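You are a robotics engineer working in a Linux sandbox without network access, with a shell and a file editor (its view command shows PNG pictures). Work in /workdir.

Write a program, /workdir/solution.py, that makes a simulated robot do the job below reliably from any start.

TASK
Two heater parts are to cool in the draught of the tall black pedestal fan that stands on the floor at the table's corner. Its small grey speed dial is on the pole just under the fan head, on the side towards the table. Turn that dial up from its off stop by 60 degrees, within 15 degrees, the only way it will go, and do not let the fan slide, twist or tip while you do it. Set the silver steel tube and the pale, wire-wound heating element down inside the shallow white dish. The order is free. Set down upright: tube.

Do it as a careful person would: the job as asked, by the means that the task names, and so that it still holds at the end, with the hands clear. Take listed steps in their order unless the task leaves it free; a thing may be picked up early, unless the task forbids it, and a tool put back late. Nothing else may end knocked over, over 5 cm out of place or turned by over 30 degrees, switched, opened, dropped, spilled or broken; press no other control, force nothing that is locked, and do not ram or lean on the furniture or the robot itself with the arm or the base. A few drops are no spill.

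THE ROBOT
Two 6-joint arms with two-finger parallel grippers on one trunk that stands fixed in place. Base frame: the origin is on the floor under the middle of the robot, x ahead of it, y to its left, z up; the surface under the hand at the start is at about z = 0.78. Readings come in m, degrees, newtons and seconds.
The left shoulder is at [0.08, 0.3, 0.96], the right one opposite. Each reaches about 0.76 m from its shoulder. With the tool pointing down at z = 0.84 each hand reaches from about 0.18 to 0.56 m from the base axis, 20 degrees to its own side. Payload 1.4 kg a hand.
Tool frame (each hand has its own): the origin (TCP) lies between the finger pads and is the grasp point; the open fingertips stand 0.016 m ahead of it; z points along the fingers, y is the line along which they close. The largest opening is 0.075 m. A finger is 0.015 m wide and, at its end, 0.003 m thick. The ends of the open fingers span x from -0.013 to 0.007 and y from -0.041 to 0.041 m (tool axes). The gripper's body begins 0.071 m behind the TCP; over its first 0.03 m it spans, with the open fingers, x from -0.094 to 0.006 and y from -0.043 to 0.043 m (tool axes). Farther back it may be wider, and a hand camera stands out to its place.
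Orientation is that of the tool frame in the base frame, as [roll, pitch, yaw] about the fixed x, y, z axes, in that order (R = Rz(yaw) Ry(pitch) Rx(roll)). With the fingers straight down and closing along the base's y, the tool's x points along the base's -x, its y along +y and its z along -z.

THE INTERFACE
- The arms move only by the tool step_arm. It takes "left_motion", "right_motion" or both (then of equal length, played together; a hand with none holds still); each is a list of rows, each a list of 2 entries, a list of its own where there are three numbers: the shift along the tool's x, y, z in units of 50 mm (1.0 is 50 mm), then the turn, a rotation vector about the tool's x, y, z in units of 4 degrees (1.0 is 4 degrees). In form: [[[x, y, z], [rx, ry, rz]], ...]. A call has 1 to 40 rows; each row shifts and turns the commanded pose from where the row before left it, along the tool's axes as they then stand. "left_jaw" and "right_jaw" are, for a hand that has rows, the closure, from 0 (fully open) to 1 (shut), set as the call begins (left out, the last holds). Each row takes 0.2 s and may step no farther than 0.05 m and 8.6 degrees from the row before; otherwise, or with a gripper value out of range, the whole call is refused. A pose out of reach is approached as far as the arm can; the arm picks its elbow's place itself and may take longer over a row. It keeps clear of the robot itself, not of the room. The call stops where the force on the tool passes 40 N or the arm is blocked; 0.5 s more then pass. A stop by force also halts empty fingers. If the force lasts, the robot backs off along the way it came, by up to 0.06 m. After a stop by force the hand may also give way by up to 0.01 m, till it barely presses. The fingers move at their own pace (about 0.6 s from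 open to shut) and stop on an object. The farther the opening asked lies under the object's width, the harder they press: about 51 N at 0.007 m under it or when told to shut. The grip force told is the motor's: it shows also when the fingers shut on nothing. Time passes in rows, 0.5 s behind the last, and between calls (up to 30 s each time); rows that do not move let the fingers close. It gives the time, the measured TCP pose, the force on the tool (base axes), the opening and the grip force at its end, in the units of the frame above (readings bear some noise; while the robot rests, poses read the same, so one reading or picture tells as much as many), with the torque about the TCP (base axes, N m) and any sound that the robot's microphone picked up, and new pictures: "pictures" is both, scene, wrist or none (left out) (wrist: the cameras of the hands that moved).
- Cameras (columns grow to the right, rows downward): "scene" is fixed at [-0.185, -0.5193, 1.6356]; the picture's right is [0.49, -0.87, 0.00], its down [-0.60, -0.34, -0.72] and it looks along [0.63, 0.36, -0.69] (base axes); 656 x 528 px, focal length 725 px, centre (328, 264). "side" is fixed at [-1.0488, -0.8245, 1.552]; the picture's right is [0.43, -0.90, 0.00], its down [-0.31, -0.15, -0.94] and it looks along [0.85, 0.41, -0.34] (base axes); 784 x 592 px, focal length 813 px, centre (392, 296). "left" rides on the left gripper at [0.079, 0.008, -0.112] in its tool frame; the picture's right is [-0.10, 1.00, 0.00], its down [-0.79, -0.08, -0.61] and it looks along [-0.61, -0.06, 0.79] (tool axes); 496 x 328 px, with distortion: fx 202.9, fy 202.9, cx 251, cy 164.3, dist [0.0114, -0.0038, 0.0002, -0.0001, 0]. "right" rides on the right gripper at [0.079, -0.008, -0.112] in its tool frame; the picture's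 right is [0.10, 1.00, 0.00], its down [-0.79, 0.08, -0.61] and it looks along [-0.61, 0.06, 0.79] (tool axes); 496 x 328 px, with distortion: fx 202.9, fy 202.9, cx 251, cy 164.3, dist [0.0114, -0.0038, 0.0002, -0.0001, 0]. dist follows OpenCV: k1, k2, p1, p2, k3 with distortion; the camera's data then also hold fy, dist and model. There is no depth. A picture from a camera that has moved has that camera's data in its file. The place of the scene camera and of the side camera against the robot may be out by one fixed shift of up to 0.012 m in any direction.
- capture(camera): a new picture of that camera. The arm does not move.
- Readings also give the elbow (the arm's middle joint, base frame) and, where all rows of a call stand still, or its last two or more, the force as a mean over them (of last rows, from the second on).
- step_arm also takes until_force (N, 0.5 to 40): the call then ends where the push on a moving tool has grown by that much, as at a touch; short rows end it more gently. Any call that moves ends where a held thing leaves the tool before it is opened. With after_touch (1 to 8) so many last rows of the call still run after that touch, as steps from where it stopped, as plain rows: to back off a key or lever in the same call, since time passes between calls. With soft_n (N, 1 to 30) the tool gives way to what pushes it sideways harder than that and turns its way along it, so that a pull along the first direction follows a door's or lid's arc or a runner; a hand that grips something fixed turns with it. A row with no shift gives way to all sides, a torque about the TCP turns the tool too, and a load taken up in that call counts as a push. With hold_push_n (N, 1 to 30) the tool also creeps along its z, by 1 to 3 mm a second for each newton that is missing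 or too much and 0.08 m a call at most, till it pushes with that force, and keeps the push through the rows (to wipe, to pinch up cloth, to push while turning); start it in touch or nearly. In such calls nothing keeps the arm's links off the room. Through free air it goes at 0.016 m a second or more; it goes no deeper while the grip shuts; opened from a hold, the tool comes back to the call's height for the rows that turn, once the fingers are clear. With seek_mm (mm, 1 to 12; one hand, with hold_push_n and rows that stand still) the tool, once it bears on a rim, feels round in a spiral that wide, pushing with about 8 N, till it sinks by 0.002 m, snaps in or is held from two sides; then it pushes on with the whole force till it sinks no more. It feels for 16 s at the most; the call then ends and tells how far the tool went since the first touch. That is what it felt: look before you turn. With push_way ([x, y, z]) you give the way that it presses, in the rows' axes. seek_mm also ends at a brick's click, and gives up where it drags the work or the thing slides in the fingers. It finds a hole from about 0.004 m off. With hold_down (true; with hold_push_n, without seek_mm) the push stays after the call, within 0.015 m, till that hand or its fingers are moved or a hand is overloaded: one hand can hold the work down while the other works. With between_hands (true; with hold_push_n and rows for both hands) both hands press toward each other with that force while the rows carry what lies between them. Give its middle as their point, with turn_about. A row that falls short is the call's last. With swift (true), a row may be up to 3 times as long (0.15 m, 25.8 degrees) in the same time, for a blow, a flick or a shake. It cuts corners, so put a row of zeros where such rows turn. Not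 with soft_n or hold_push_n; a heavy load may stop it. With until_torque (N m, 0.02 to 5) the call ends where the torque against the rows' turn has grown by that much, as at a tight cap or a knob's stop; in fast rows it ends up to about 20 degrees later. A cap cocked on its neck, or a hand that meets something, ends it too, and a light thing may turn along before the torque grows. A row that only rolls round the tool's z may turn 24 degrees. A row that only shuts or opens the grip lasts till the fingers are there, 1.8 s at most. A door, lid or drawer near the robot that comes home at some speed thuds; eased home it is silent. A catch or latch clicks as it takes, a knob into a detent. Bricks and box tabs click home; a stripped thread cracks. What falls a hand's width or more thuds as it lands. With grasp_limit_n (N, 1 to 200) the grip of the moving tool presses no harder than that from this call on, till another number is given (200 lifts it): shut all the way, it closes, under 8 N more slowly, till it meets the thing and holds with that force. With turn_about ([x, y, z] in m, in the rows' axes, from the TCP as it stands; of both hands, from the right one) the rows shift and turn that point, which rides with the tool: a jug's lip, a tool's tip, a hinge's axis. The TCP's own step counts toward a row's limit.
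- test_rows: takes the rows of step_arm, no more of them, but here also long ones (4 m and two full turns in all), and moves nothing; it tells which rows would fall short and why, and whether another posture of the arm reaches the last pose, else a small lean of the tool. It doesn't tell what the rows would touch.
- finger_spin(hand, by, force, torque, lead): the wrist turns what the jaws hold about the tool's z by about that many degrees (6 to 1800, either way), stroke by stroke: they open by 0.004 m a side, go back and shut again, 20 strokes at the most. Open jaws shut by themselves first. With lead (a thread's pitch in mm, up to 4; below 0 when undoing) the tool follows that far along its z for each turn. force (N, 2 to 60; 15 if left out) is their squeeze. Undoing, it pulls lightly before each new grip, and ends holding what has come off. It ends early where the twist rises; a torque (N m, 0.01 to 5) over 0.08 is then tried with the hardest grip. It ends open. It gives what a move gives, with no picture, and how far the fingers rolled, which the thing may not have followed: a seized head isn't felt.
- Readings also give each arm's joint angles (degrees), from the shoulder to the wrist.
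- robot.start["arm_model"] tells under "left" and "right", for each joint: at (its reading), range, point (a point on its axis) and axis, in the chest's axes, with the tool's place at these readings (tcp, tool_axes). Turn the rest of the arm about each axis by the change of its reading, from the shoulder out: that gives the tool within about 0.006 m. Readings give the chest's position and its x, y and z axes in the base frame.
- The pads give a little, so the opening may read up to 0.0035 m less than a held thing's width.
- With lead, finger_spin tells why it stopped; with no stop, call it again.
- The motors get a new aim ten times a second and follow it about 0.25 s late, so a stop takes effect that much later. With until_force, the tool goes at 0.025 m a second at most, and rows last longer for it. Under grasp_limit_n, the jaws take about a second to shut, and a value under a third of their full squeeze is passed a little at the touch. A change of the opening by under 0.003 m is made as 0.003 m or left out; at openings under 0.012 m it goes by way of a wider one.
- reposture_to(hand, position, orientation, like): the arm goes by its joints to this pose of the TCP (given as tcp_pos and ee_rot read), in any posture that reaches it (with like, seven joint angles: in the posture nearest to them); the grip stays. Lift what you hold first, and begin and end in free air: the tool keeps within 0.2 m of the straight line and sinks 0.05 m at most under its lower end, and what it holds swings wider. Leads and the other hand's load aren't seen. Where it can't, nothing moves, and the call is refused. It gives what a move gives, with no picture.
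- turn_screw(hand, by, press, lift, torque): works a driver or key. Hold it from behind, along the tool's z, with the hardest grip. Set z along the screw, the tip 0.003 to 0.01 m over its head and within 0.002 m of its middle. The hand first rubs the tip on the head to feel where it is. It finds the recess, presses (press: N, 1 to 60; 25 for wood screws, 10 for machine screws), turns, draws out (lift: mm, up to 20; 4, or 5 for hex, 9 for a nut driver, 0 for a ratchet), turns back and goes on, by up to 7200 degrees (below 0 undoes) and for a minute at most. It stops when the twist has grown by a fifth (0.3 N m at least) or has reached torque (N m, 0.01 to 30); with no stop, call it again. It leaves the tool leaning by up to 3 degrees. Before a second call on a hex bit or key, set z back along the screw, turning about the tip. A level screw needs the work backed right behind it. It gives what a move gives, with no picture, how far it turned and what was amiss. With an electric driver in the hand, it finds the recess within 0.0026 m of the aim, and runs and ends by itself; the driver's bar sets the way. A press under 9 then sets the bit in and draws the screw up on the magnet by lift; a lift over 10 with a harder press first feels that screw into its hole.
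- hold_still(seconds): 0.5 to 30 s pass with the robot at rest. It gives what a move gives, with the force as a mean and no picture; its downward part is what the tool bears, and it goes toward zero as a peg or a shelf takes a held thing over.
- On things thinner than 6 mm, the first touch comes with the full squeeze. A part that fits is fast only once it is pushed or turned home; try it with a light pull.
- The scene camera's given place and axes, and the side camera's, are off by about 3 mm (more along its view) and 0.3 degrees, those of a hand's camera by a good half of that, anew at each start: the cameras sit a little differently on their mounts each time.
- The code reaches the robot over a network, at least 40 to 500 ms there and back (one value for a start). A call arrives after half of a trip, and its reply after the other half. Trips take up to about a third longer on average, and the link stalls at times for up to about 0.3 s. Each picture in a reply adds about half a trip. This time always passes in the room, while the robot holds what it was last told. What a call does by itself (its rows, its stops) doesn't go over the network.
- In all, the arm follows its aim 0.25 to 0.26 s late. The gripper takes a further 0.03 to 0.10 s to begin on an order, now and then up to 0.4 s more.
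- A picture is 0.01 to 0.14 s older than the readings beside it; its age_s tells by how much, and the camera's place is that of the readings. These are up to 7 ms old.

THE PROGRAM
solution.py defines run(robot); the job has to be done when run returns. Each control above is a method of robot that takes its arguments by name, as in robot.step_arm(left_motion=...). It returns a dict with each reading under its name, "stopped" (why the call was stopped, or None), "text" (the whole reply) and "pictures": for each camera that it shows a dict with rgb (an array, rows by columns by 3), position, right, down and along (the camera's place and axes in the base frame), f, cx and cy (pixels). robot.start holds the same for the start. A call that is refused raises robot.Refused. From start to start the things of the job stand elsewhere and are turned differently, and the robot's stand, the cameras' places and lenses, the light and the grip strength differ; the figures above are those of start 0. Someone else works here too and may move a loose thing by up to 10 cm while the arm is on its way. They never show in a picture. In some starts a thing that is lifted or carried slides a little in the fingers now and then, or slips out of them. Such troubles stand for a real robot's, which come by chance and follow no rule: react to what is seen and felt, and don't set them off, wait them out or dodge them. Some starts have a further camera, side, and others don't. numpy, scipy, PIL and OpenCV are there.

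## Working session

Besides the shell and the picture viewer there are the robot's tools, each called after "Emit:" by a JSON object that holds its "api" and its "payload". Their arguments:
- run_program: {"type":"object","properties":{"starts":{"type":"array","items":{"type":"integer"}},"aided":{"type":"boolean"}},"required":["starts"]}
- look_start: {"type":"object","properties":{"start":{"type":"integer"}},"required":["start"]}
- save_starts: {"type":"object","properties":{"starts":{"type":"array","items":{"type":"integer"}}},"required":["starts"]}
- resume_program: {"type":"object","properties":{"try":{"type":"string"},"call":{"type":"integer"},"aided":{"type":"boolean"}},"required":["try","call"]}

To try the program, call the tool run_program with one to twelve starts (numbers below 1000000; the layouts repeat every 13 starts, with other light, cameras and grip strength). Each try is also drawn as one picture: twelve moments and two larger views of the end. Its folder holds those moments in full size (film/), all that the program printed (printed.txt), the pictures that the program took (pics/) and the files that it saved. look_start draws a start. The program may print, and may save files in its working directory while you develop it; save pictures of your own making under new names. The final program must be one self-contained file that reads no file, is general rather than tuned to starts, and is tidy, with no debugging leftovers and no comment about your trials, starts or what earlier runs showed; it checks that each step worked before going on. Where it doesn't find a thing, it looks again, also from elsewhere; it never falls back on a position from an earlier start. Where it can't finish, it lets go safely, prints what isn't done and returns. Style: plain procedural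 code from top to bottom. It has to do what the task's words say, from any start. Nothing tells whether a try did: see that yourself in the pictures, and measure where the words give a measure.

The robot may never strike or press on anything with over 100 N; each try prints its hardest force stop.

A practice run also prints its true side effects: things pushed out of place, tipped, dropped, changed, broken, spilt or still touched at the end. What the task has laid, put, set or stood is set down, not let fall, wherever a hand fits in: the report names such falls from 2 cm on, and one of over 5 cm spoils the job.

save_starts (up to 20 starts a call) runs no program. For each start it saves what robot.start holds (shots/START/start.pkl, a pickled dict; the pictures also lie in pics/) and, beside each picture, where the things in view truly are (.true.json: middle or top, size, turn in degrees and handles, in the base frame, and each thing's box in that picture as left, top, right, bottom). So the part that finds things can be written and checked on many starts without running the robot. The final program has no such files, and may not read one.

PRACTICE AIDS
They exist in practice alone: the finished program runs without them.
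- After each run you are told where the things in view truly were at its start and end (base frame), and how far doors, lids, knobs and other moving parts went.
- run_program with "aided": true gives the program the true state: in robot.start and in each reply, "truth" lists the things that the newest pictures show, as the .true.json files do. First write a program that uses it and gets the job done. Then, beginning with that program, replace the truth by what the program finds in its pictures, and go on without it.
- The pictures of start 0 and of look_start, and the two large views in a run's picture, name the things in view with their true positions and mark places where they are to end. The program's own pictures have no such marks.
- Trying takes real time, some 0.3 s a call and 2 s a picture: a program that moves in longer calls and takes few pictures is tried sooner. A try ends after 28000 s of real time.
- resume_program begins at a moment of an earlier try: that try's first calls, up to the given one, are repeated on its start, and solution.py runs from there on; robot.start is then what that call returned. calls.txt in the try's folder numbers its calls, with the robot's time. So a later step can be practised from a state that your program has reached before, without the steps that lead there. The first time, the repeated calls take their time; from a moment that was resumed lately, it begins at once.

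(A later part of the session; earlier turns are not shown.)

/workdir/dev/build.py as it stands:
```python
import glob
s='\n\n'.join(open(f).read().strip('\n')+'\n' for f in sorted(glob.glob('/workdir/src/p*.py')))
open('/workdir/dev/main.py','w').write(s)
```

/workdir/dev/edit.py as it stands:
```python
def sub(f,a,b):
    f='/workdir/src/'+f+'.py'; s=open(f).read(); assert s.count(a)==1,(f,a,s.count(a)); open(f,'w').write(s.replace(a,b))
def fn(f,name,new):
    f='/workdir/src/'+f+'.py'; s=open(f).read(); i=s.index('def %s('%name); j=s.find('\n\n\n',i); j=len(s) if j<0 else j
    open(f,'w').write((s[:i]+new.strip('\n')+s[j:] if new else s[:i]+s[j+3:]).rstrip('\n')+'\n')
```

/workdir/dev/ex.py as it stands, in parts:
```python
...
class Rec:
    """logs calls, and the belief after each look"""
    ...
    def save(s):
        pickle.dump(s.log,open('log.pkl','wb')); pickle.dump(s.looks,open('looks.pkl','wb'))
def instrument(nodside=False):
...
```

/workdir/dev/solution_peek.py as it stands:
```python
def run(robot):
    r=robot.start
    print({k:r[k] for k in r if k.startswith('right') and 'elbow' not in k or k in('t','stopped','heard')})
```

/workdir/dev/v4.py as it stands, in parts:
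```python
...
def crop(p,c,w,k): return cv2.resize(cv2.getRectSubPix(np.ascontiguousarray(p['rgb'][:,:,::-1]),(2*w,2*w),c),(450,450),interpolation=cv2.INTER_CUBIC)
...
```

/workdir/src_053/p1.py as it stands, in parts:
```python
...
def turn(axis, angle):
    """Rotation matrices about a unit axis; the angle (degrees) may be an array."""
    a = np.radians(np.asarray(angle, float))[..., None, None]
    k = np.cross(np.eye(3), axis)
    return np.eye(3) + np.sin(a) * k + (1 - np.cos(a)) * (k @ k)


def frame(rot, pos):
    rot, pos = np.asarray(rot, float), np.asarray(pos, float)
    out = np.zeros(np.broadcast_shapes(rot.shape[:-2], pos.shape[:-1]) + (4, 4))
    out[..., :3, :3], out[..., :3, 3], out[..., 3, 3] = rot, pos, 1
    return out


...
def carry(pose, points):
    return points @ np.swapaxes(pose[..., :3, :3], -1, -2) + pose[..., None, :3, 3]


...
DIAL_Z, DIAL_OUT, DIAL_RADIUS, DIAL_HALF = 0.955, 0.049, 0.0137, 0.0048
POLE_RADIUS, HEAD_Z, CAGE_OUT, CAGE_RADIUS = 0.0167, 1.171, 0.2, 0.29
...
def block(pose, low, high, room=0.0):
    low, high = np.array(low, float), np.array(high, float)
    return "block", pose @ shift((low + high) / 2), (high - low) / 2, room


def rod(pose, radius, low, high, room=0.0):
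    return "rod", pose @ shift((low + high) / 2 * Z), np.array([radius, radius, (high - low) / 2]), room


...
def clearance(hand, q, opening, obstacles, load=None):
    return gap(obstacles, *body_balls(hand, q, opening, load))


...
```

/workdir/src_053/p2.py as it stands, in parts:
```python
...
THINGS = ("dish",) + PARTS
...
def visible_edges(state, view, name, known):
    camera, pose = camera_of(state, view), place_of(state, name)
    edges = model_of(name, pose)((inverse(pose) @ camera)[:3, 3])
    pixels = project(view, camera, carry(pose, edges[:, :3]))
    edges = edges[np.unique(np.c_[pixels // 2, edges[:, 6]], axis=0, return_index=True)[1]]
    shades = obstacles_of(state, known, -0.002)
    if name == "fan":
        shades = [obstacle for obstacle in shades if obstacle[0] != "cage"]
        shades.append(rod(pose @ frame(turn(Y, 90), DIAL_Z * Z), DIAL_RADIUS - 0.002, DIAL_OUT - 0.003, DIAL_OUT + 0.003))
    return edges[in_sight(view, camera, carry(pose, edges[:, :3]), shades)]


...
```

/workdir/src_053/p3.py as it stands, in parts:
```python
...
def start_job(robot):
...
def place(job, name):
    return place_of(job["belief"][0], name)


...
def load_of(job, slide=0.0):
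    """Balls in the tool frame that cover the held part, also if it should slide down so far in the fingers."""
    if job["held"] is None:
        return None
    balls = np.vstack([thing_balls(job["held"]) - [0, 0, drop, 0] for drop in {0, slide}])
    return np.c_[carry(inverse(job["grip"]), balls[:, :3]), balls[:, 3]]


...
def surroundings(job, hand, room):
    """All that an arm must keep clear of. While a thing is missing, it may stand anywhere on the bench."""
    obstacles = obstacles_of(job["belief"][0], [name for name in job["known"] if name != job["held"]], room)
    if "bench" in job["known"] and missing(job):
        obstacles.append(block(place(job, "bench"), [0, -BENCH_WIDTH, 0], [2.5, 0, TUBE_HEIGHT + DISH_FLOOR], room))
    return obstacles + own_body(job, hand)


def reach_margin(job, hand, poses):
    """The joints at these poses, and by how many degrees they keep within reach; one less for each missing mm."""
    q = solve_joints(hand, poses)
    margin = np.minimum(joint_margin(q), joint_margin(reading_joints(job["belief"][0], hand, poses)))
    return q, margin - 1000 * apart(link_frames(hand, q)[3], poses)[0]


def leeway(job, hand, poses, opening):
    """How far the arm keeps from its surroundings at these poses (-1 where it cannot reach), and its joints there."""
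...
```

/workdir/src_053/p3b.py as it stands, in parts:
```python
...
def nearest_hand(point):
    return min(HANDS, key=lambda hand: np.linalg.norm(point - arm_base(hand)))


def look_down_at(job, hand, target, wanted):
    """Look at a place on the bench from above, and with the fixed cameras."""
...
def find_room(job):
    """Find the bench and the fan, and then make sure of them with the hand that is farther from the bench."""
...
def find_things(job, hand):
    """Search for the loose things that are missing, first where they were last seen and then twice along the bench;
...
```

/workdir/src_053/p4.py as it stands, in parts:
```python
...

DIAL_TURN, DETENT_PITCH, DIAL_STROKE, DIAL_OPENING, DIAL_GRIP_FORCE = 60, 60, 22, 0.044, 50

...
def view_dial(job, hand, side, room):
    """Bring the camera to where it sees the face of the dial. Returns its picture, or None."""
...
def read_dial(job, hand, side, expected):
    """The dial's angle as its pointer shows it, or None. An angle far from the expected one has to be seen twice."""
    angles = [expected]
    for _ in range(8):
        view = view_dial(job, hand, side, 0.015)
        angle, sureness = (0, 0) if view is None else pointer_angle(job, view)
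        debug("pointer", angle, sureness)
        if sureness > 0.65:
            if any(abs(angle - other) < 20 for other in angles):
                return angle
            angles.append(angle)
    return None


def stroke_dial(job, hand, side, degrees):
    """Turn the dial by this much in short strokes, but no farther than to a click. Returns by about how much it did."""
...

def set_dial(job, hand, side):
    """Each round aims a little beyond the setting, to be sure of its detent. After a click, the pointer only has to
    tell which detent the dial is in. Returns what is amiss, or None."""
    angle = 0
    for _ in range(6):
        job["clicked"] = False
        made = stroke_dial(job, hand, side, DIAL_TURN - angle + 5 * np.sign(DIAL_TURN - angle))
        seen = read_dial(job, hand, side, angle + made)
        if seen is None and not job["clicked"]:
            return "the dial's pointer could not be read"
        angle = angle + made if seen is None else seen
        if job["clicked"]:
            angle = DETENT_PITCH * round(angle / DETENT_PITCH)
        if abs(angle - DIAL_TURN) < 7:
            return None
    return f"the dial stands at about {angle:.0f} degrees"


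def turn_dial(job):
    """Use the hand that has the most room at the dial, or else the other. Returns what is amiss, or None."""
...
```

```bash
cd /workdir; cat > solution.py <<'E'
def run(robot):
    print(robot.start['text'][:900])
    print(robot.start['right_tcp_pos'],robot.start['right_ee_rot'],robot.start['right_joint angles'])
    robot.capture(camera='right')
E
sed -n '/^def body_balls/,/^def /p;/^def surroundings/,/^def /p;/^def leeway/,/^def /p;/^def plan_joint_path/,/^def /p;/^def object_obstacles/,/^def /p;/^def aim_camera/,/^def /p' dev/main.py
```

```text
def body_balls(hand, q, opening, load=None):
    """Centres and radii of the balls that cover an arm, its gripper and its load."""
    tool_balls = hand_balls(hand, opening) if load is None else np.vstack([hand_balls(hand, opening), load])
    parts = LINK_BALLS + (tool_balls,)
    centres = [carry(f, b[:, :3]) for f, b in zip(link_frames(hand, q), parts)]
    return np.concatenate(centres, -2), np.concatenate([b[:, 3] for b in parts])


# ---------------------------------------------------------------- obstacles: (shape, frame, half sizes, extra room)

DIAL_Z, DIAL_OUT, DIAL_RADIUS, DIAL_HALF = 0.955, 0.049, 0.0137, 0.0048
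POLE_RADIUS, HEAD_Z, CAGE_OUT, CAGE_RADIUS = 0.0167, 1.171, 0.2, 0.29
TUBE_RADIUS, FOOT_RADIUS, TUBE_HEIGHT = 0.0177, 0.0195, 0.0955
ELEMENT_HALF = np.array([0.05, 0.0155, 0.0155])
BENCH_WIDTH, POST = 0.367, ([0.078, -0.36, 0], [0.122, -0.315, 1.2])
END_FOR_END = frame(turn(Y, 180), TUBE_HEIGHT * Z)
ON_EDGE = frame(turn(X, -57), ELEMENT_HALF * Y) @ shift(-ELEMENT_HALF * Y)
DISH_HALF, DISH_HEIGHT, DISH_WALL, DISH_FLOOR = np.array([0.095, 0.075]), 0.034, 0.0095, 0.004


def block(pose, low, high, room=0.0):
def object_obstacles(name, pose, room):
    """The fan's frame is on the floor under the pole, with x the way that it blows. The bench's is at the corner of its
    top, with x along the edge that faces the fan. A loose thing's is in the middle of its underside."""
    if name == "fan":
        head = pose @ frame(turn(Y, 90), HEAD_Z * Z)
        cage = "cage", *rod(head, CAGE_RADIUS, CAGE_OUT - 0.08, CAGE_OUT + 0.08, room)[1:]
        return [rod(pose, POLE_RADIUS, 0, HEAD_Z, room), block(pose, [-0.02, -0.02, 0.91], [0.02, 0.02, 1.0], room + 0.01),
                rod(head, 0.0675, -0.115, 0.12, room), cage]
    if name == "bench":
        return [block(pose, [0, -1.2, -0.8], [2.5, 0, 0]), block(pose, *POST, room),
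                block(pose, [0, -0.9, 0.48], [2.5, -0.327, 0.55], room)]
    if name == "tube":
        return [rod(pose, TUBE_RADIUS + 0.001, 0, TUBE_HEIGHT, room)]
    if name == "element":
        return [block(pose, -ELEMENT_HALF * [1, 1, 0], ELEMENT_HALF * [1, 1, 2], room)]
    (a, b), w, h = DISH_HALF, DISH_WALL, DISH_HEIGHT
    return [block(pose, [-a, -b, 0], [a, w - b, h], room), block(pose, [-a, b - w, 0], [a, b, h], room),
            block(pose, [-a, -b, 0], [w - a, b, h], room), block(pose, [a - w, -b, 0], [a, b, h], room)]


def thing_balls(name):
def plan_joint_path(hand, start, goal, opening, obstacles, load=None, wish=0.03):
    """Tool poses along a clear way through joint space, found in a random road map; None if there is none."""
    weight, ends = np.array([1, 1, 0.8, 0.5, 0.4, 0.25]) / 120, np.array([start, goal])
    end_gaps = clearance(hand, ends, opening, obstacles, load)
    least = min(end_gaps.min() - 0.002, 0.005)

    def best_route(nodes, i, j, checks):
        way = np.linspace(nodes[i], nodes[j], checks + 2)[1:-1]
        free = clearance(hand, way, opening, obstacles, load)
        crowding = (np.maximum(1 - free / wish, 0) ** 2).mean(0)
        cost = 0.005 + np.linalg.norm((nodes[i] - nodes[j]) * weight, axis=-1) * (1 + 10 * crowding)
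        clear = (free.min(0) > least) & (joint_margin(way).min(0) > -3)
        graph = csr_matrix((cost[clear], (i[clear], j[clear])), (len(nodes), len(nodes)))
        before, route = dijkstra(graph, False, len(nodes) - 1, True)[1], [0]
        while before[route[-1]] >= 0:
            route.append(before[route[-1]])
        return nodes[route] if len(route) > 1 else None

    direct, rng = np.linspace(start, goal, 40), np.random.default_rng(0)
    enough = np.clip(np.linspace(*end_gaps, 40) - 0.003, least, wish)
    if np.all(clearance(hand, direct, opening, obstacles, load) > enough) and joint_margin(direct).min() > -3:
        return link_frames(hand, direct)[3]
    for count in (250, 500, 800):
        nodes = start + rng.uniform(-0.3, 1.3, (6 * count, 1)).clip(0, 1) * (goal - start)
        nodes += rng.normal(size=nodes.shape) * rng.uniform(3, 35, (len(nodes), 1)) * [0.5, 1, 1, 1, 1, 1]
        nodes = nodes[(joint_margin(nodes) > 8) & (nodes[:, 2] > 40)]
        nodes = nodes[clearance(hand, nodes, opening, obstacles, load) > least + 0.01]
        nodes = np.vstack([start, nodes[:count], goal])
        j = cKDTree(nodes * weight).query(nodes * weight, min(12, len(nodes)))[1]
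        pairs = np.unique(np.sort(np.c_[np.repeat(j[:, 0], j.shape[1] - 1), j[:, 1:].ravel()], 1), axis=0)
        route = best_route(nodes, *pairs.T, 4)
        if route is not None:
            route = best_route(route, *np.triu_indices(len(route), 1), 40)
        if route is not None:
            return link_frames(hand, np.vstack([np.linspace(a, b, 30) for a, b in zip(route, route[1:])]))[3]
    return None


# ---------------------------------------------------------------- what is believed
# One Gaussian holds the place (x, y, yaw, z, pitch, roll) of each object, the pose error of each fixed camera, and for
# each arm its joint offsets, its joint slack, a shift of the whole arm, and the error of its camera's mount.

PARTS = ("element", "tube")
THINGS = ("dish",) + PARTS
OBJECTS = ("bench", "fan") + THINGS
SIZES = {"right": 21, "left": 21, "scene": 6, "side": 6, **dict.fromkeys(OBJECTS, 6)}
SLOT = {name: np.arange(end - size, end) for (name, size), end in zip(SIZES.items(), np.cumsum(list(SIZES.values())))}
SLACK = np.array([0.2, 0.3, 0.35, 0.55, 0.45, 0.35])


def read_pose(reply, hand):
def surroundings(job, hand, room):
    """All that an arm must keep clear of. While a thing is missing, it may stand anywhere on the bench."""
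    obstacles = obstacles_of(job["belief"][0], [name for name in job["known"] if name != job["held"]], room)
    if "bench" in job["known"] and missing(job):
        obstacles.append(block(place(job, "bench"), [0, -BENCH_WIDTH, 0], [2.5, 0, TUBE_HEIGHT + DISH_FLOOR], room))
    return obstacles + own_body(job, hand)


def reach_margin(job, hand, poses):
def leeway(job, hand, poses, opening):
    """How far the arm keeps from its surroundings at these poses (-1 where it cannot reach), and its joints there."""
    q, margin = reach_margin(job, hand, poses)
    free = np.full(margin.shape, -1.0)
    if np.any(margin > 4):
        free[margin > 4] = clearance(hand, q[margin > 4], opening, surroundings(job, hand, 0), load_of(job))
    return free, q


def send(job, hand, poses, opening=None, until_click=False, **options):
def aim_camera(job, hand, target, eyes, above):
    """Tool poses, at random rolls, that put the camera at these places with the target in view, at least so many
    degrees above the middle of the picture, where the fingers end."""
    ahead, rng = unit(target - eyes), job["rng"]
    right = unit(np.cross(rng.normal(size=eyes.shape), ahead))
    rot = np.stack([right, np.cross(ahead, right), ahead], -1)
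    rot = rot @ turn(X, -rng.uniform(above, 24 + above / 3, len(eyes))) @ turn(Y, rng.uniform(-25, 25, len(eyes)))
    return frame(rot, eyes) @ inverse(camera_mount(job, hand))


def go_to_view(job, hand, target, eyes, merits, room, posture=None, above=0):
```

Emit:
{"api": "resume_program", "payload": {"try": "053_start118", "call": 141}}

```text
start 118: the program ran to its end; ended at 427 s after 1 calls; force stops 0; side effects: fan second speed is still touched; picture: runs/061_start118/film.png
truly, at the start (base frame, m): second line fan speed dial middle [0.573, 0.01, 0.955], turned to 0.0 degrees (shut 0.0, open 180.0); returned heating element middle [0.319, -0.424, 0.795], turned 7.0 degrees; counting dish top [0.752, -0.483, 0.784], turned 166.0 degrees; sample heater tube middle [0.421, -0.545, 0.827], turned -158.0 degrees; counting dish middle [0.752, -0.483, 0.797], turned 166.0 degrees
truly, at the end (base frame, m): second line fan speed dial middle [0.581, 0.013, 0.957], turned to 64.5 degrees (shut 0.0, open 180.0); returned heating element middle [0.733, -0.502, 0.799], turned 159.0 degrees; counting dish top [0.752, -0.483, 0.784], turned 166.0 degrees; sample heater tube middle [0.75, -0.448, 0.831], turned -80.0 degrees; second line fan head middle [0.65, -0.104, 1.169], turned to 0.6 degrees (shut -12.0, open 16.0); second line fan rotor middle [0.66, -0.12, 1.169], turned to 112503.2 degrees (shut 0.0, open 360.0)
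truly, parts that move: second line fan speed dial turns from 0 (shut) to 180 (open) degrees: 0 at the start, 0 to 64.5 on the way, 64.5 at the end; second line fan head turns from -12 (shut) to 16 (open) degrees: 0.5 at the start, 0.5 to 0.6 on the way, 0.6 at the end; second line fan rotor turns from 0 (shut) to 360 (open) degrees: 69644.5 at the start, 69644.5 to 112503 on the way, 112503 at the end
t: 426.7
left_tcp_pos: [0.4214, 0.337, 1.1386]
left_ee_rot: [175.8, 52.2, 147.6]
left_contact_force: [0.5, 0.6, 0.0]
left_ft_torque: [0.04, 0.02, 0.05]
left_width: 0.075
left_finger_force: 0.0
left_joint angles: [-17.2, -4.3, 0.0, 83.2, 58.2, 56.5, -34.0]
left_elbow: [0.0601, 0.2999, 1.223]
right_tcp_pos: [0.5704, -0.0228, 0.9672]
right_ee_rot: [-71.1, 80.7, -39.4]
right_contact_force: [-21.0, -13.5, -3.7]
right_ft_torque: [0.02, 0.14, 0.47]
right_width: 0.044
right_finger_force: 0.2
right_joint angles: [28.1, 33.2, 0.0, 117.0, -63.2, 86.2, -8.6]
right_elbow: [0.2051, -0.223, 1.1811]
right joints allow a turn about the tool's z of: [120.0, -100.0]
chest position: [-0.0006, -0.0005, 0.9599]
chest axes: [[1.0, 0.0, 0.0006], [0.0, 1.0, 0.0005], [-0.0006, -0.0005, 1.0]]
[0.5704, -0.0228, 0.9672] [-71.1, 80.7, -39.4] [28.1, 33.2, 0.0, 117.0, -63.2, 86.2, -8.6]
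```

Emit:
{"api": "resume_program", "payload": {"try": "053_start118", "call": 143}}

```text
start 118: the program ran to its end; ended at 431 s after 1 calls; force stops 0; side effects: none; picture: runs/062_start118/film.png
truly, at the start (base frame, m): second line fan speed dial middle [0.573, 0.01, 0.955], turned to 0.0 degrees (shut 0.0, open 180.0); returned heating element middle [0.319, -0.424, 0.795], turned 7.0 degrees; counting dish top [0.752, -0.483, 0.784], turned 166.0 degrees; sample heater tube middle [0.421, -0.545, 0.827], turned -158.0 degrees; counting dish middle [0.752, -0.483, 0.797], turned 166.0 degrees
truly, at the end (base frame, m): second line fan speed dial middle [0.573, 0.01, 0.955], turned to 84.3 degrees (shut 0.0, open 180.0); returned heating element middle [0.733, -0.502, 0.799], turned 159.0 degrees; counting dish top [0.752, -0.483, 0.784], turned 166.0 degrees; sample heater tube middle [0.75, -0.448, 0.831], turned -80.0 degrees; second line fan head middle [0.641, -0.108, 1.168], turned to 0.7 degrees (shut -12.0, open 16.0); second line fan rotor middle [0.651, -0.124, 1.167], turned to 129168.2 degrees (shut 0.0, open 360.0)
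truly, parts that move: second line fan speed dial turns from 0 (shut) to 180 (open) degrees: 0 at the start, 0 to 84.3 on the way, 84.3 at the end; second line fan head turns from -12 (shut) to 16 (open) degrees: 0.5 at the start, 0.5 to 0.7 on the way, 0.7 at the end; second line fan rotor turns from 0 (shut) to 360 (open) degrees: 69644.5 at the start, 69644.5 to 129168 on the way, 129168 at the end
t: 430.7
left_tcp_pos: [0.4214, 0.3371, 1.1386]
left_ee_rot: [175.8, 52.2, 147.6]
left_contact_force: [0.4, 0.6, -0.1]
left_ft_torque: [0.04, 0.02, 0.05]
left_width: 0.075
left_finger_force: 0.0
left_joint angles: [-17.2, -4.3, 0.0, 83.2, 58.2, 56.5, -34.0]
left_elbow: [0.0601, 0.2999, 1.223]
right_tcp_pos: [0.5694, -0.0304, 1.0182]
right_ee_rot: [-91.8, 53.8, -71.5]
right_contact_force: [-2.1, -2.0, 0.5]
right_ft_torque: [0.0, -0.06, 0.0]
right_width: 0.0442
right_finger_force: 0.2
right_joint angles: [34.6, 25.7, 0.0, 111.7, -46.3, 104.6, -35.9]
right_elbow: [0.1711, -0.224, 1.1981]
right joints allow a turn about the tool's z of: [150.0, -80.0]
chest position: [-0.0001, -0.0001, 0.9599]
chest axes: [[1.0, 0.0, 0.0], [0.0, 1.0, 0.0], [0.0, 0.0, 1.0]]
[0.5694, -0.0304, 1.0182] [-91.8, 53.8, -71.5] [34.6, 25.7, 0.0, 111.7, -46.3, 104.6, -35.9]
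```

```bash
cd /workdir; cp solution.py dev/solution_peek.py; cp final_046.py solution.py
```

```text
(no output)
```

```bash
cd /workdir; sed -n '/^def block/,/^def object_obstacles/p;/^def thing_balls/,/^def plan_joint_path/p;/^def hand_balls/,/^def body_balls/p' dev/main.py; grep -n "obstacles_of\|object_obstacles\|leeway(" src/p*.py | cut -c1-170; python - <<'E'
from PIL import Image
import numpy as np
g=lambda f: Image.fromarray((255*(np.array(Image.open(f).convert('RGB'))/255)**0.55).astype('uint8'))
im=Image.new('RGB',(1488,656+300))
for i,f in enumerate(['053_start118/pics/168_right','051_start113/pics/204_right','053_start118/pics/172_right','053_start118/pics/003_left','051_start113/pics/003_left','053_start118/pics/127_right']):
    im.paste(g(f'runs/{f}.png'),((i%3)*496,(i//3)*328))
im.crop((0,0,1488,656)).save('v/pole.png')
E
```

```text
def hand_balls(hand, opening):
    """Balls (x, y, z, radius) in the tool frame that cover the gripper."""
    balls = [beads([-0.044, 0, -0.1, 0.034], [-0.044, 0, -0.166, 0.036], 3),
             beads([0.0, 0.008 * SIDE[hand], -0.12, 0.009], [0.06, 0.008 * SIDE[hand], -0.124, 0.009], 4),
             [[0.087, 0.008 * SIDE[hand], -0.122, 0.018]]]
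    for s in (-1, 1):
        y = opening / 2
        balls += [beads([-0.005, s * 0.031, -0.076, 0.015], [-0.082, s * 0.031, -0.076, 0.015], 4),
                  beads([-0.003, s * (y + 0.012), -0.066, 0.013], [-0.082, s * (y + 0.012), -0.066, 0.013], 4),
                  beads([0.003, s * (y + 0.001), 0.013, 0.003], [-0.002, s * (y + 0.009), -0.046, 0.01], 7),
                  beads([-0.006, s * (y + 0.001), 0.011, 0.003], [-0.058, s * (y + 0.009), -0.048, 0.01], 7)]
    return np.vstack(balls + [[[-0.005, 0, -0.076, 0.015], [-0.082, 0, -0.076, 0.015]]])


LINK_BALLS = (beads([0, 0, 0.05, 0.045], [0, 0, UPPER_ARM, 0.052], 5),
              beads([-FOREARM_OFFSET, 0, 0.03, 0.05], [-FOREARM_OFFSET, 0, FOREARM, 0.042], 6),
              np.array([[-0.03, 0, -0.05, 0.036], [-0.04, 0, 0, 0.036], [-0.07, 0, 0, 0.038]]))


def body_balls(hand, q, opening, load=None):
def block(pose, low, high, room=0.0):
    low, high = np.array(low, float), np.array(high, float)
    return "block", pose @ shift((low + high) / 2), (high - low) / 2, room


def rod(pose, radius, low, high, room=0.0):
    return "rod", pose @ shift((low + high) / 2 * Z), np.array([radius, radius, (high - low) / 2]), room


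def object_obstacles(name, pose, room):
def thing_balls(name):
    """Balls that cover a part, in its own frame."""
    if name == "tube":
        return beads([0, 0, 0.017, 0.021], [0, 0, TUBE_HEIGHT - 0.015, 0.02], 5)
    return beads([-0.036, 0, ELEMENT_HALF[2], 0.02], [0.036, 0, ELEMENT_HALF[2], 0.02], 5)


def lying(name, slope=0):
    """A part's frame when it lies along x with its middle over the origin, at this slope with its low end on the ground."""
    length, radius, down = (TUBE_HEIGHT, FOOT_RADIUS, TUBE_HEIGHT / 2) if name == "tube" else ELEMENT_HALF * [2, 1, 1]
    height = length / 2 * np.abs(np.sin(np.radians(slope))) + radius * np.cos(np.radians(slope))
    on_side = turn(Z, 90) @ turn(X, 90) if name == "tube" else np.eye(3)
    return frame(turn(Y, slope) @ on_side, np.multiply.outer(height, Z)) @ shift(-down * Z)


def toppled(name, poses):
    return name == "tube" and np.all(poses[..., 2, 2] < 0.95)


def wall_gap(poses, name):
    """How far a part keeps inside the walls, at these poses in the dish's frame."""
    shape = lathe((FOOT_RADIUS, 0), (TUBE_RADIUS, TUBE_HEIGHT)) if name == "tube" else rectangle(*ELEMENT_HALF)
    return (DISH_HALF - DISH_WALL - np.abs(carry(poses, shape)[..., :2])).min((-1, -2))


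def arm_obstacles(hand, q, room):
    upper, fore, wrist, tool = link_frames(hand, q)
    return [rod(upper, 0.052, -0.05, UPPER_ARM + 0.05, room), block(wrist, [-0.1, -0.04, -0.1], [0.01, 0.04, 0.04], room),
            rod(fore @ shift(-FOREARM_OFFSET * X), 0.05, -0.02, FOREARM + 0.04, room),
            block(tool, [-0.095, -0.06, -0.2], [0.1, 0.06, 0.016], room)]


DECK = block(np.eye(4), [-0.1, -0.43, 0.81], [0.155, 0.43, 0.87], 0.005)
MAST = rod(shift([-0.02, 0, 0]), 0.05, 0, 1.7, 0.02)


def distance(obstacle, points):
    shape, pose, half, room = obstacle
    x, y, z = np.abs(np.tensordot(pose[:3, :3], points - pose[:3, 3], (0, -1)))
    if shape == "block":
        beyond = [x - half[0], y - half[1], z - half[2]]
    else:
        radius = np.sqrt(x * x + y * y)
        depth = half[2] if shape == "rod" else np.interp(radius, [0.145, 0.235, 0.29], [0.08, 0.062, 0.02])
        beyond = [radius - half[0], z - depth]
    return np.sqrt(sum(np.maximum(d, 0) ** 2 for d in beyond)) + np.minimum(np.max(beyond, 0), 0) - room


def gap(obstacles, centres, radii, most=0.05):
    """The least distance between sets of balls and the obstacles, counted up to a limit."""
    points, sizes = centres.reshape(-1, 3), np.broadcast_to(radii, centres.shape[:-1]).ravel()
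    columns, margins = np.ascontiguousarray(points.T, np.float32), (sizes + most).astype(np.float32)
    least = np.full(len(points), most)
    for obstacle in obstacles:
        _, pose, half, room = obstacle
        bounds = zip(columns, pose[:3, 3].tolist(), (np.abs(pose[:3, :3]) @ half + room).tolist())
        near = np.flatnonzero(np.all([np.abs(c - middle) - extent < margins for c, middle, extent in bounds], 0))
        least[near] = np.minimum(least[near], distance(obstacle, points[near]) - sizes[near])
    return least.reshape(centres.shape[:-1]).min(-1)


def clearance(hand, q, opening, obstacles, load=None):
    return gap(obstacles, *body_balls(hand, q, opening, load))


def plan_joint_path(hand, start, goal, opening, obstacles, load=None, wish=0.03):
src/p1.py:193:def object_obstacles(name, pose, room):
src/p2.py:293:def obstacles_of(state, names, room):
src/p2.py:294:    return [obstacle for name in names for obstacle in object_obstacles(name, place_of(state, name), room)]
src/p2.py:312:    shades = obstacles_of(state, known, -0.002)
src/p2.py:331:    pose, shades, options = place_of(state, name), obstacles_of(state, known, -0.002), [(0, 0)]
src/p2.py:379:    shades = obstacles_of(state, [name for name in known if name != "element"], -0.002)
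src/p3.py:55:    obstacles = obstacles_of(job["belief"][0], [name for name in job["known"] if name != job["held"]], room)
src/p3.py:68:def leeway(job, hand, poses, opening):
src/p3.py:162:    free = leeway(job, hand, shift(np.linspace(0, offsets, 7)) @ now, opening_of(job, hand))[0]
src/p3.py:172:    free = leeway(job, hand, homes, opening_of(job, hand))[0]
src/p3.py:209:    free, q = leeway(job, hand, poses, opening_of(job, hand))
src/p3b.py:50:    return poses, gap(obstacles_of(state, known, 0)[1:], line + 0.003 * Z, 0)
src/p4.py:17:    free, q = leeway(job, hand, poses, DIAL_OPENING)
src/p5.py:55:        return gap(object_obstacles(other, np.eye(4), 0), carry(inverse(where[other]), centres), radii)
src/p6.py:58:    free = leeway(job, hand, ways @ job["grip"], opening_of(job, hand))[0]
```

View /workdir/v/pole.png

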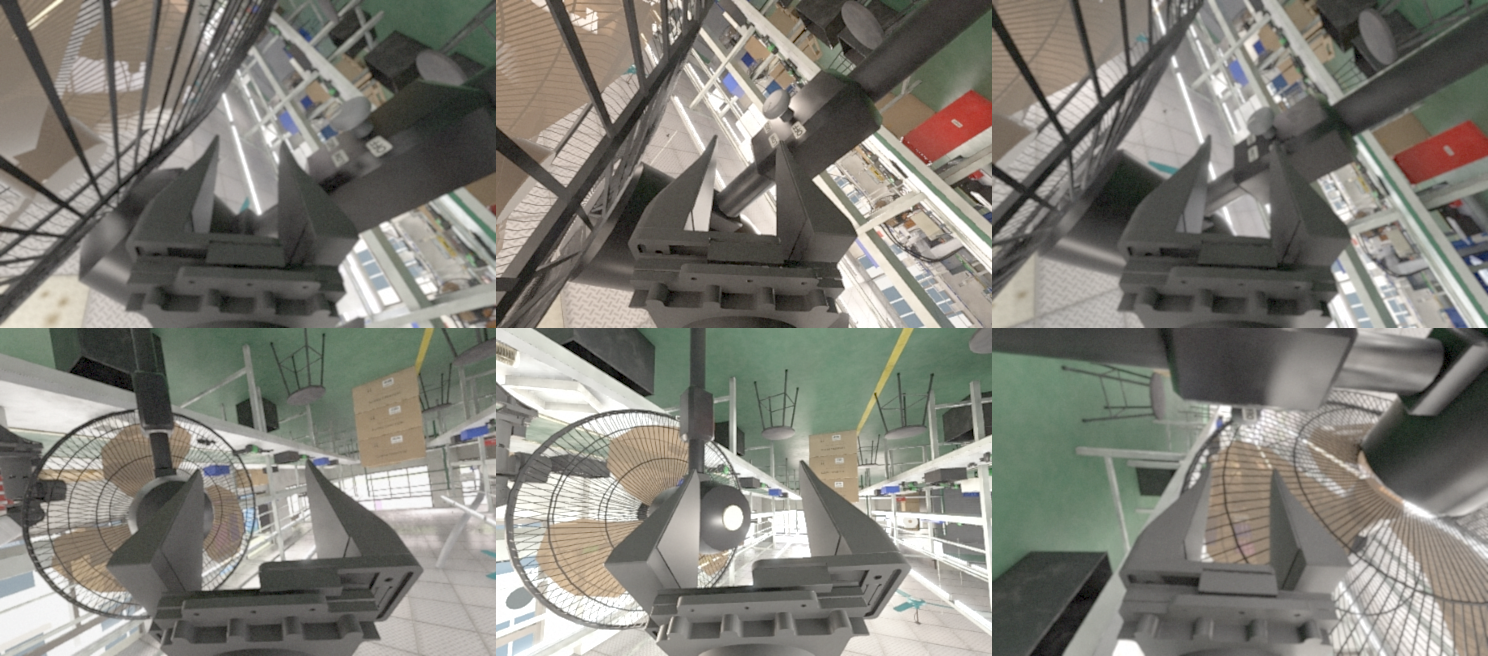

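```bash
cd /workdir/dev; cat > e10.py <<'E'
from edit import *
sub('p1','''        return [rod(pose, POLE_RADIUS, 0, HEAD_Z, room), block(pose, [-0.02, -0.02, 0.91], [0.02, 0.02, 1.0], room + 0.01),
                rod(head, 0.0675, -0.115, 0.12, room), cage]''','''        dial = "dial", *rod(pose @ frame(turn(Y, 90), DIAL_Z * Z), DIAL_RADIUS, 0, DIAL_OUT + DIAL_HALF, room + 0.005)[1:]
        return [rod(pose, POLE_RADIUS, 0, HEAD_Z, room), block(pose, [-0.02, -0.02, 0.91], [0.02, 0.02, 1.0], room + 0.01),
                rod(head, 0.0675, -0.115, 0.12, room), cage, dial]''')
sub('p1','depth = half[2] if shape == "rod" else np.interp(radius, [0.145, 0.235, 0.29], [0.08, 0.062, 0.02])',
 'depth = np.interp(radius, [0.145, 0.235, 0.29], [0.08, 0.062, 0.02]) if shape == "cage" else half[2]')
sub('p2','if obstacle[0] != "cage"]','if obstacle[0] not in ("cage", "dial")]')
fn('p3','leeway','''def leeway(job, hand, poses, opening, apart_from=None):
    """How far the arm keeps from its surroundings at these poses (-1 where it cannot reach), and its joints there."""
    q, margin = reach_margin(job, hand, poses)
    free = np.full(margin.shape, -1.0)
    obstacles = [obstacle for obstacle in surroundings(job, hand, 0) if obstacle[0] != apart_from]
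    if np.any(margin > 4):
        free[margin > 4] = clearance(hand, q[margin > 4], opening, obstacles, load_of(job))
    return free, q
''')
sub('p4','leeway(job, hand, poses, DIAL_OPENING)','leeway(job, hand, poses, DIAL_OPENING, apart_from="dial")')
sub('p4','DIAL_TURN, DETENT_PITCH, DIAL_STROKE, DIAL_OPENING, DIAL_GRIP_FORCE = 60, 60, 22, 0.044, 50',
 'DIAL_TURN, DETENT_PITCH, DIAL_STROKE, POINTER_DOUBT = 60, 60, 22, 13\nDIAL_OPENING, DIAL_GRIP_FORCE = 0.044, 50')
sub('p4','abs(angle - other) < 20','abs(angle - other) < POINTER_DOUBT')
fn('p4','set_dial','''def set_dial(job, hand, side):
    """Each round aims a little beyond the setting, to be sure of its detent. A click tells the angle more exactly than
    the pointer does, so it counts unless the pointer is clearly elsewhere. Returns what is amiss, or None."""
    angle = 0
    for _ in range(6):
        job["clicked"] = False
        expected = angle + stroke_dial(job, hand, side, DIAL_TURN - angle + 5 * np.sign(DIAL_TURN - angle))
        detent = DETENT_PITCH * round(expected / DETENT_PITCH) if job["clicked"] else None
        angle = read_dial(job, hand, side, expected if detent is None else detent)
        if detent is not None and (angle is None or abs(angle - detent) < POINTER_DOUBT):
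            angle = detent
        if angle is None:
            return "the dial's pointer could not be read"
        if abs(angle - DIAL_TURN) < 7:
            return None
    return f"the dial stands at about {angle:.0f} degrees"
''')
E
python e10.py; python build.py; cat > solution_dial2.py <<'E'
import sys,os; sys.path.insert(0,'/workdir/dev')
from ex import *
def run(robot):
    robot=Rec(robot); instrument(); job=start_job(robot); P=[]; p0=main.pointer_angle; s0=main.set_dial
    def pointer(job,view):
        out=p0(job,view); T=job['reply'].get('truth',[]); now=[t['now'] for t in T if 'dial' in t['name']]
        P.append(dict(state=job['belief'][0].copy(),view=view,out=out,true=now,call=len(robot.log)-1))
        print('%d/%.2f(%s)'%(*out,now[0] if now else '?'),end=' '); return out
    def setd(job,hand,side):
        a=s0(job,hand,side); print(hand,side,'amiss',a,'| more:',end=' ')
        for _ in range(7):
            v=main.view_dial(job,hand,side,0.015)
            if v is None: print('none',end=' ')
            else: pointer(job,v)
        return a
    main.pointer_angle=pointer; main.set_dial=setd
    try:
        find_room(job); hand=nearest_hand(carry(place(job,"bench"),np.array([[0.3,-0.18,0]]))[0])
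        look_down_at(job,hand,carry(place(job,"bench"),np.array([[0.2,-0.15,0]]))[0],THINGS); find_things(job,hand)
        print(turn_dial(job))
    except Exception: traceback.print_exc(file=sys.stdout)
    finally: robot.save(); pickle.dump(P,open('pointer.pkl','wb'))
E
cp solution_dial2.py ../solution.py
```

```text
(no output)
```

Emit:
{"api": "run_program", "payload": {"starts": [118,113,117,119,122,123,124,128], "aided": true}}

```text
start 118: the program ran to its end; ended at 176 s after 61 calls; force stops 0; side effects: none; picture: runs/063_start118/film.png
truly, at the start (base frame, m): second line fan speed dial middle [0.573, 0.01, 0.955], turned to 0.0 degrees (shut 0.0, open 180.0); returned heating element middle [0.319, -0.424, 0.795], turned 7.0 degrees; counting dish top [0.752, -0.483, 0.784], turned 166.0 degrees; sample heater tube middle [0.421, -0.545, 0.827], turned -158.0 degrees; counting dish middle [0.752, -0.483, 0.797], turned 166.0 degrees
truly, at the end (base frame, m): second line fan speed dial middle [0.573, 0.01, 0.955], turned to 60.1 degrees (shut 0.0, open 180.0); returned heating element middle [0.319, -0.424, 0.795], turned 7.0 degrees; counting dish top [0.752, -0.483, 0.784], turned 166.0 degrees; sample heater tube middle [0.421, -0.545, 0.827], turned -158.0 degrees; counting dish middle [0.752, -0.483, 0.797], turned 166.0 degrees
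truly, parts that move: second line fan speed dial turns from 0 (shut) to 180 (open) degrees: 0 at the start, 0 to 60.8 on the way, 60.1 at the end; second line fan head turns from -12 (shut) to 16 (open) degrees: 0.1 at the start, 0.1 to 1.1 on the way, 1.1 at the end; second line fan rotor turns from 0 (shut) to 360 (open) degrees: -0 at the start, -0 to 271481 on the way, 271481 at the end
65/0.91(60.5) right 1 amiss None | more: 65/0.89(60.4) 190/0.41(60.3) 66/0.91(60.2) 59/0.88(60.2) 65/0.79(60.1) 69/0.74(60.1) 63/0.80(60.1) None

start 113: the program ran to its end; ended at 205 s after 72 calls; force stops 0; side effects: none; picture: runs/063_start113/film.png
truly, at the start (base frame, m): second line fan speed dial middle [0.623, 0.06, 0.955], turned to 0.0 degrees (shut 0.0, open 180.0); returned heating element middle [0.436, -0.337, 0.795], turned 13.0 degrees; counting dish top [0.619, -0.423, 0.784], turned -120.0 degrees; sample heater tube middle [0.472, -0.46, 0.827], turned 127.0 degrees; counting dish middle [0.619, -0.423, 0.797], turned -120.0 degrees
truly, at the end (base frame, m): second line fan speed dial middle [0.623, 0.06, 0.955], turned to 60.0 degrees (shut 0.0, open 180.0); returned heating element middle [0.436, -0.337, 0.795], turned 13.0 degrees; counting dish top [0.619, -0.423, 0.784], turned -120.0 degrees; sample heater tube middle [0.472, -0.46, 0.827], turned 127.0 degrees; counting dish middle [0.619, -0.423, 0.797], turned -120.0 degrees
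truly, parts that move: second line fan speed dial turns from 0 (shut) to 180 (open) degrees: 0 at the start, 0 to 60 on the way, 60 at the end; second line fan head turns from -12 (shut) to 16 (open) degrees: 0.1 at the start, 0.1 to 1.4 on the way, 1.4 at the end; second line fan rotor turns from 0 (shut) to 360 (open) degrees: -0 at the start, -0 to 354682 on the way, 354682 at the end
-6/0.41(60.0) -7/0.39(60.0) -5/0.60(60.0) 59/0.76(60.0) right 1 amiss None | more: 59/0.97(60.0) 7/0.51(60.0) -9/0.45(60.0) 7/0.54(60.0) 64/0.88(60.0) 59/0.76(60.0) 55/0.69(60.0) None

start 117: the program ran to its end; ended at 170 s after 63 calls; force stops 0; side effects: none; picture: runs/063_start117/film.png
truly, at the start (base frame, m): second line fan speed dial middle [0.623, 0.11, 0.955], turned to 0.0 degrees (shut 0.0, open 180.0); returned heating element middle [0.329, -0.287, 0.795], turned 2.0 degrees; counting dish top [0.539, -0.433, 0.784], turned 97.0 degrees; sample heater tube middle [0.292, -0.361, 0.827], turned 96.0 degrees; counting dish middle [0.539, -0.433, 0.797], turned 97.0 degrees
truly, at the end (base frame, m): second line fan speed dial middle [0.623, 0.11, 0.955], turned to 60.0 degrees (shut 0.0, open 180.0); returned heating element middle [0.329, -0.287, 0.795], turned 2.0 degrees; counting dish top [0.539, -0.433, 0.784], turned 97.0 degrees; sample heater tube middle [0.292, -0.361, 0.827], turned 96.0 degrees; counting dish middle [0.539, -0.433, 0.797], turned 97.0 degrees
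truly, parts that move: second line fan speed dial turns from 0 (shut) to 180 (open) degrees: 0 at the start, 0 to 60 on the way, 60 at the end; second line fan rotor turns from 0 (shut) to 360 (open) degrees: -0 at the start, -0 to 232334 on the way, 232334 at the end; second line fan head turns from -12 (shut) to 16 (open) degrees: 0.1 at the start, 0.1 to 1 on the way, 1 at the end
59/0.87(59.8) right 1 amiss None | more: 56/0.87(59.8) 48/0.88(59.8) 60/0.97(59.9) 56/0.93(59.9) 58/0.85(59.9) 64/0.89(59.9) 61/0.77(59.9) None

start 119: the program ran to its end; ended at 175 s after 61 calls; force stops 0; side effects: none; picture: runs/063_start119/film.png
truly, at the start (base frame, m): second line fan speed dial middle [0.573, 0.11, 0.955], turned to 0.0 degrees (shut 0.0, open 180.0); returned heating element middle [0.354, -0.353, 0.795], turned 135.0 degrees; counting dish top [0.599, -0.406, 0.784], turned -97.0 degrees; sample heater tube middle [0.459, -0.402, 0.827], turned -125.0 degrees; counting dish middle [0.599, -0.406, 0.797], turned -97.0 degrees
truly, at the end (base frame, m): second line fan speed dial middle [0.573, 0.11, 0.955], turned to 60.0 degrees (shut 0.0, open 180.0); returned heating element middle [0.354, -0.353, 0.795], turned 135.0 degrees; counting dish top [0.599, -0.406, 0.784], turned -97.0 degrees; sample heater tube middle [0.459, -0.402, 0.827], turned -125.0 degrees; counting dish middle [0.599, -0.406, 0.797], turned -97.0 degrees; second line fan rotor middle [0.651, -0.025, 1.166], turned to 303903.2 degrees (shut 0.0, open 360.0); second line fan head middle [0.641, -0.008, 1.166], turned to 1.2 degrees (shut -12.0, open 16.0)
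truly, parts that move: second line fan speed dial turns from 0 (shut) to 180 (open) degrees: 0 at the start, 0 to 61.5 on the way, 60 at the end; second line fan head turns from -12 (shut) to 16 (open) degrees: 0.1 at the start, 0.1 to 1.2 on the way, 1.2 at the end; second line fan rotor turns from 0 (shut) to 360 (open) degrees: -0 at the start, -0 to 303903 on the way, 303903 at the end
58/0.83(60.2) right 1 amiss None | more: 59/0.93(60.2) 59/0.74(60.2) 60/0.83(60.1) 61/0.86(60.1) 54/0.93(60.1) 62/0.78(60.1) 61/0.81(60.1) None

start 122: the program ran to its end; ended at 178 s after 66 calls; force stops 0; side effects: none; picture: runs/063_start122/film.png
truly, at the start (base frame, m): second line fan speed dial middle [0.773, 0.31, 0.955], turned to 0.0 degrees (shut 0.0, open 180.0); returned heating element middle [0.595, -0.252, 0.795], turned 42.0 degrees; counting dish top [0.755, -0.187, 0.784], turned -105.0 degrees; sample heater tube middle [0.451, -0.307, 0.827], turned -74.0 degrees; counting dish middle [0.755, -0.187, 0.797], turned -105.0 degrees
truly, at the end (base frame, m): second line fan speed dial middle [0.773, 0.31, 0.955], turned to 59.9 degrees (shut 0.0, open 180.0); returned heating element middle [0.595, -0.252, 0.795], turned 42.0 degrees; counting dish top [0.755, -0.187, 0.784], turned -105.0 degrees; sample heater tube middle [0.451, -0.307, 0.827], turned -74.0 degrees; counting dish middle [0.755, -0.187, 0.797], turned -105.0 degrees
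truly, parts that move: second line fan speed dial turns from 0 (shut) to 180 (open) degrees: 0 at the start, 0 to 59.9 on the way, 59.9 at the end; second line fan head turns from -12 (shut) to 16 (open) degrees: 0.1 at the start, 0.1 to 1.1 on the way, 1.1 at the end; second line fan rotor turns from 0 (shut) to 360 (open) degrees: -0 at the start, -0 to 281876 on the way, 281876 at the end
65/0.57(59.4) 58/0.91(59.5) left 1 amiss None | more: 63/0.93(59.6) 68/0.54(59.7) 59/0.83(59.7) 64/0.78(59.8) 58/0.89(59.8) 60/0.87(59.8) 66/0.79(59.9) None

start 123: the program ran to its end; ended at 172 s after 61 calls; force stops 0; side effects: none; picture: runs/063_start123/film.png
truly, at the start (base frame, m): second line fan speed dial middle [0.624, -0.469, 0.955], turned to 0.0 degrees (shut 0.0, open 180.0); returned heating element middle [0.189, -0.627, 0.795], turned 18.0 degrees; counting dish top [0.339, -0.817, 0.784], turned -134.0 degrees; sample heater tube middle [0.134, -0.554, 0.827], turned -130.0 degrees; counting dish middle [0.339, -0.817, 0.797], turned -134.0 degrees
truly, at the end (base frame, m): second line fan speed dial middle [0.624, -0.469, 0.955], turned to 60.0 degrees (shut 0.0, open 180.0); returned heating element middle [0.189, -0.627, 0.795], turned 18.0 degrees; counting dish top [0.339, -0.817, 0.784], turned -134.0 degrees; sample heater tube middle [0.134, -0.554, 0.827], turned -130.0 degrees; counting dish middle [0.339, -0.817, 0.797], turned -134.0 degrees
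truly, parts that move: second line fan speed dial turns from 0 (shut) to 180 (open) degrees: 0 at the start, 0 to 60 on the way, 60 at the end; second line fan head turns from -12 (shut) to 16 (open) degrees: 0.1 at the start, 0.1 to 1 on the way, 1 at the end; second line fan rotor turns from 0 (shut) to 360 (open) degrees: -0 at the start, -0 to 263932 on the way, 263932 at the end
64/0.85(59.9) right 1 amiss None | more: 62/0.66(60.0) 67/0.81(60.0) 58/0.86(60.0) 67/0.93(60.0) 64/0.95(60.0) 64/0.86(60.0) 64/0.95(60.0) None

start 124: the program ran to its end; ended at 158 s after 61 calls; force stops 0; side effects: none; picture: runs/063_start124/film.png
truly, at the start (base frame, m): second line fan speed dial middle [0.723, 0.16, 0.955], turned to 0.0 degrees (shut 0.0, open 180.0); returned heating element middle [0.564, -0.289, 0.795], turned 65.0 degrees; counting dish top [0.752, -0.4, 0.784], turned 34.0 degrees; sample heater tube middle [0.477, -0.392, 0.827], turned -32.0 degrees; counting dish middle [0.752, -0.4, 0.797], turned 34.0 degrees
truly, at the end (base frame, m): second line fan speed dial middle [0.723, 0.16, 0.955], turned to 60.0 degrees (shut 0.0, open 180.0); returned heating element middle [0.564, -0.289, 0.795], turned 65.0 degrees; counting dish top [0.752, -0.4, 0.784], turned 34.0 degrees; sample heater tube middle [0.477, -0.392, 0.827], turned -32.0 degrees; counting dish middle [0.752, -0.4, 0.797], turned 34.0 degrees
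truly, parts that move: second line fan speed dial turns from 0 (shut) to 180 (open) degrees: 0 at the start, 0 to 60 on the way, 60 at the end; second line fan head turns from -12 (shut) to 16 (open) degrees: 0.1 at the start, 0.1 to 1 on the way, 1 at the end; second line fan rotor turns from 0 (shut) to 360 (open) degrees: -0 at the start, -0 to 232871 on the way, 232871 at the end
68/0.93(60.0) left 1 amiss None | more: 63/0.93(60.0) 63/0.46(60.0) 65/0.81(60.0) 62/0.91(60.0) 68/0.73(60.0) 69/0.65(60.0) 64/0.90(60.0) None

start 128: the program ran to its end; ended at 196 s after 61 calls; force stops 0; side effects: none; picture: runs/063_start128/film.png
truly, at the start (base frame, m): second line fan speed dial middle [0.623, 0.06, 0.955], turned to 0.0 degrees (shut 0.0, open 180.0); returned heating element middle [0.436, -0.466, 0.795], turned 31.0 degrees; counting dish top [0.655, -0.44, 0.784], turned 7.0 degrees; sample heater tube middle [0.315, -0.493, 0.827], turned 134.0 degrees; counting dish middle [0.655, -0.44, 0.797], turned 7.0 degrees
truly, at the end (base frame, m): second line fan speed dial middle [0.623, 0.06, 0.955], turned to 60.0 degrees (shut 0.0, open 180.0); returned heating element middle [0.436, -0.466, 0.795], turned 31.0 degrees; counting dish top [0.655, -0.44, 0.784], turned 7.0 degrees; sample heater tube middle [0.315, -0.493, 0.827], turned 134.0 degrees; counting dish middle [0.655, -0.44, 0.797], turned 7.0 degrees
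truly, parts that move: second line fan speed dial turns from 0 (shut) to 180 (open) degrees: 0 at the start, 0 to 60 on the way, 60 at the end; second line fan rotor turns from 0 (shut) to 360 (open) degrees: -0 at the start, -0 to 295530 on the way, 295530 at the end; second line fan head turns from -12 (shut) to 16 (open) degrees: 0.1 at the start, 0.1 to 1.2 on the way, 1.2 at the end
59/0.92(59.7) right 1 amiss None | more: 59/0.89(59.8) 57/0.83(59.8) 61/0.87(59.9) 64/0.91(59.9) 56/0.93(59.9) 66/0.92(59.9) 62/0.93(59.9) None
```

```bash
cd /workdir; cp final_046.py solution.py
```

```text
(no output)
```

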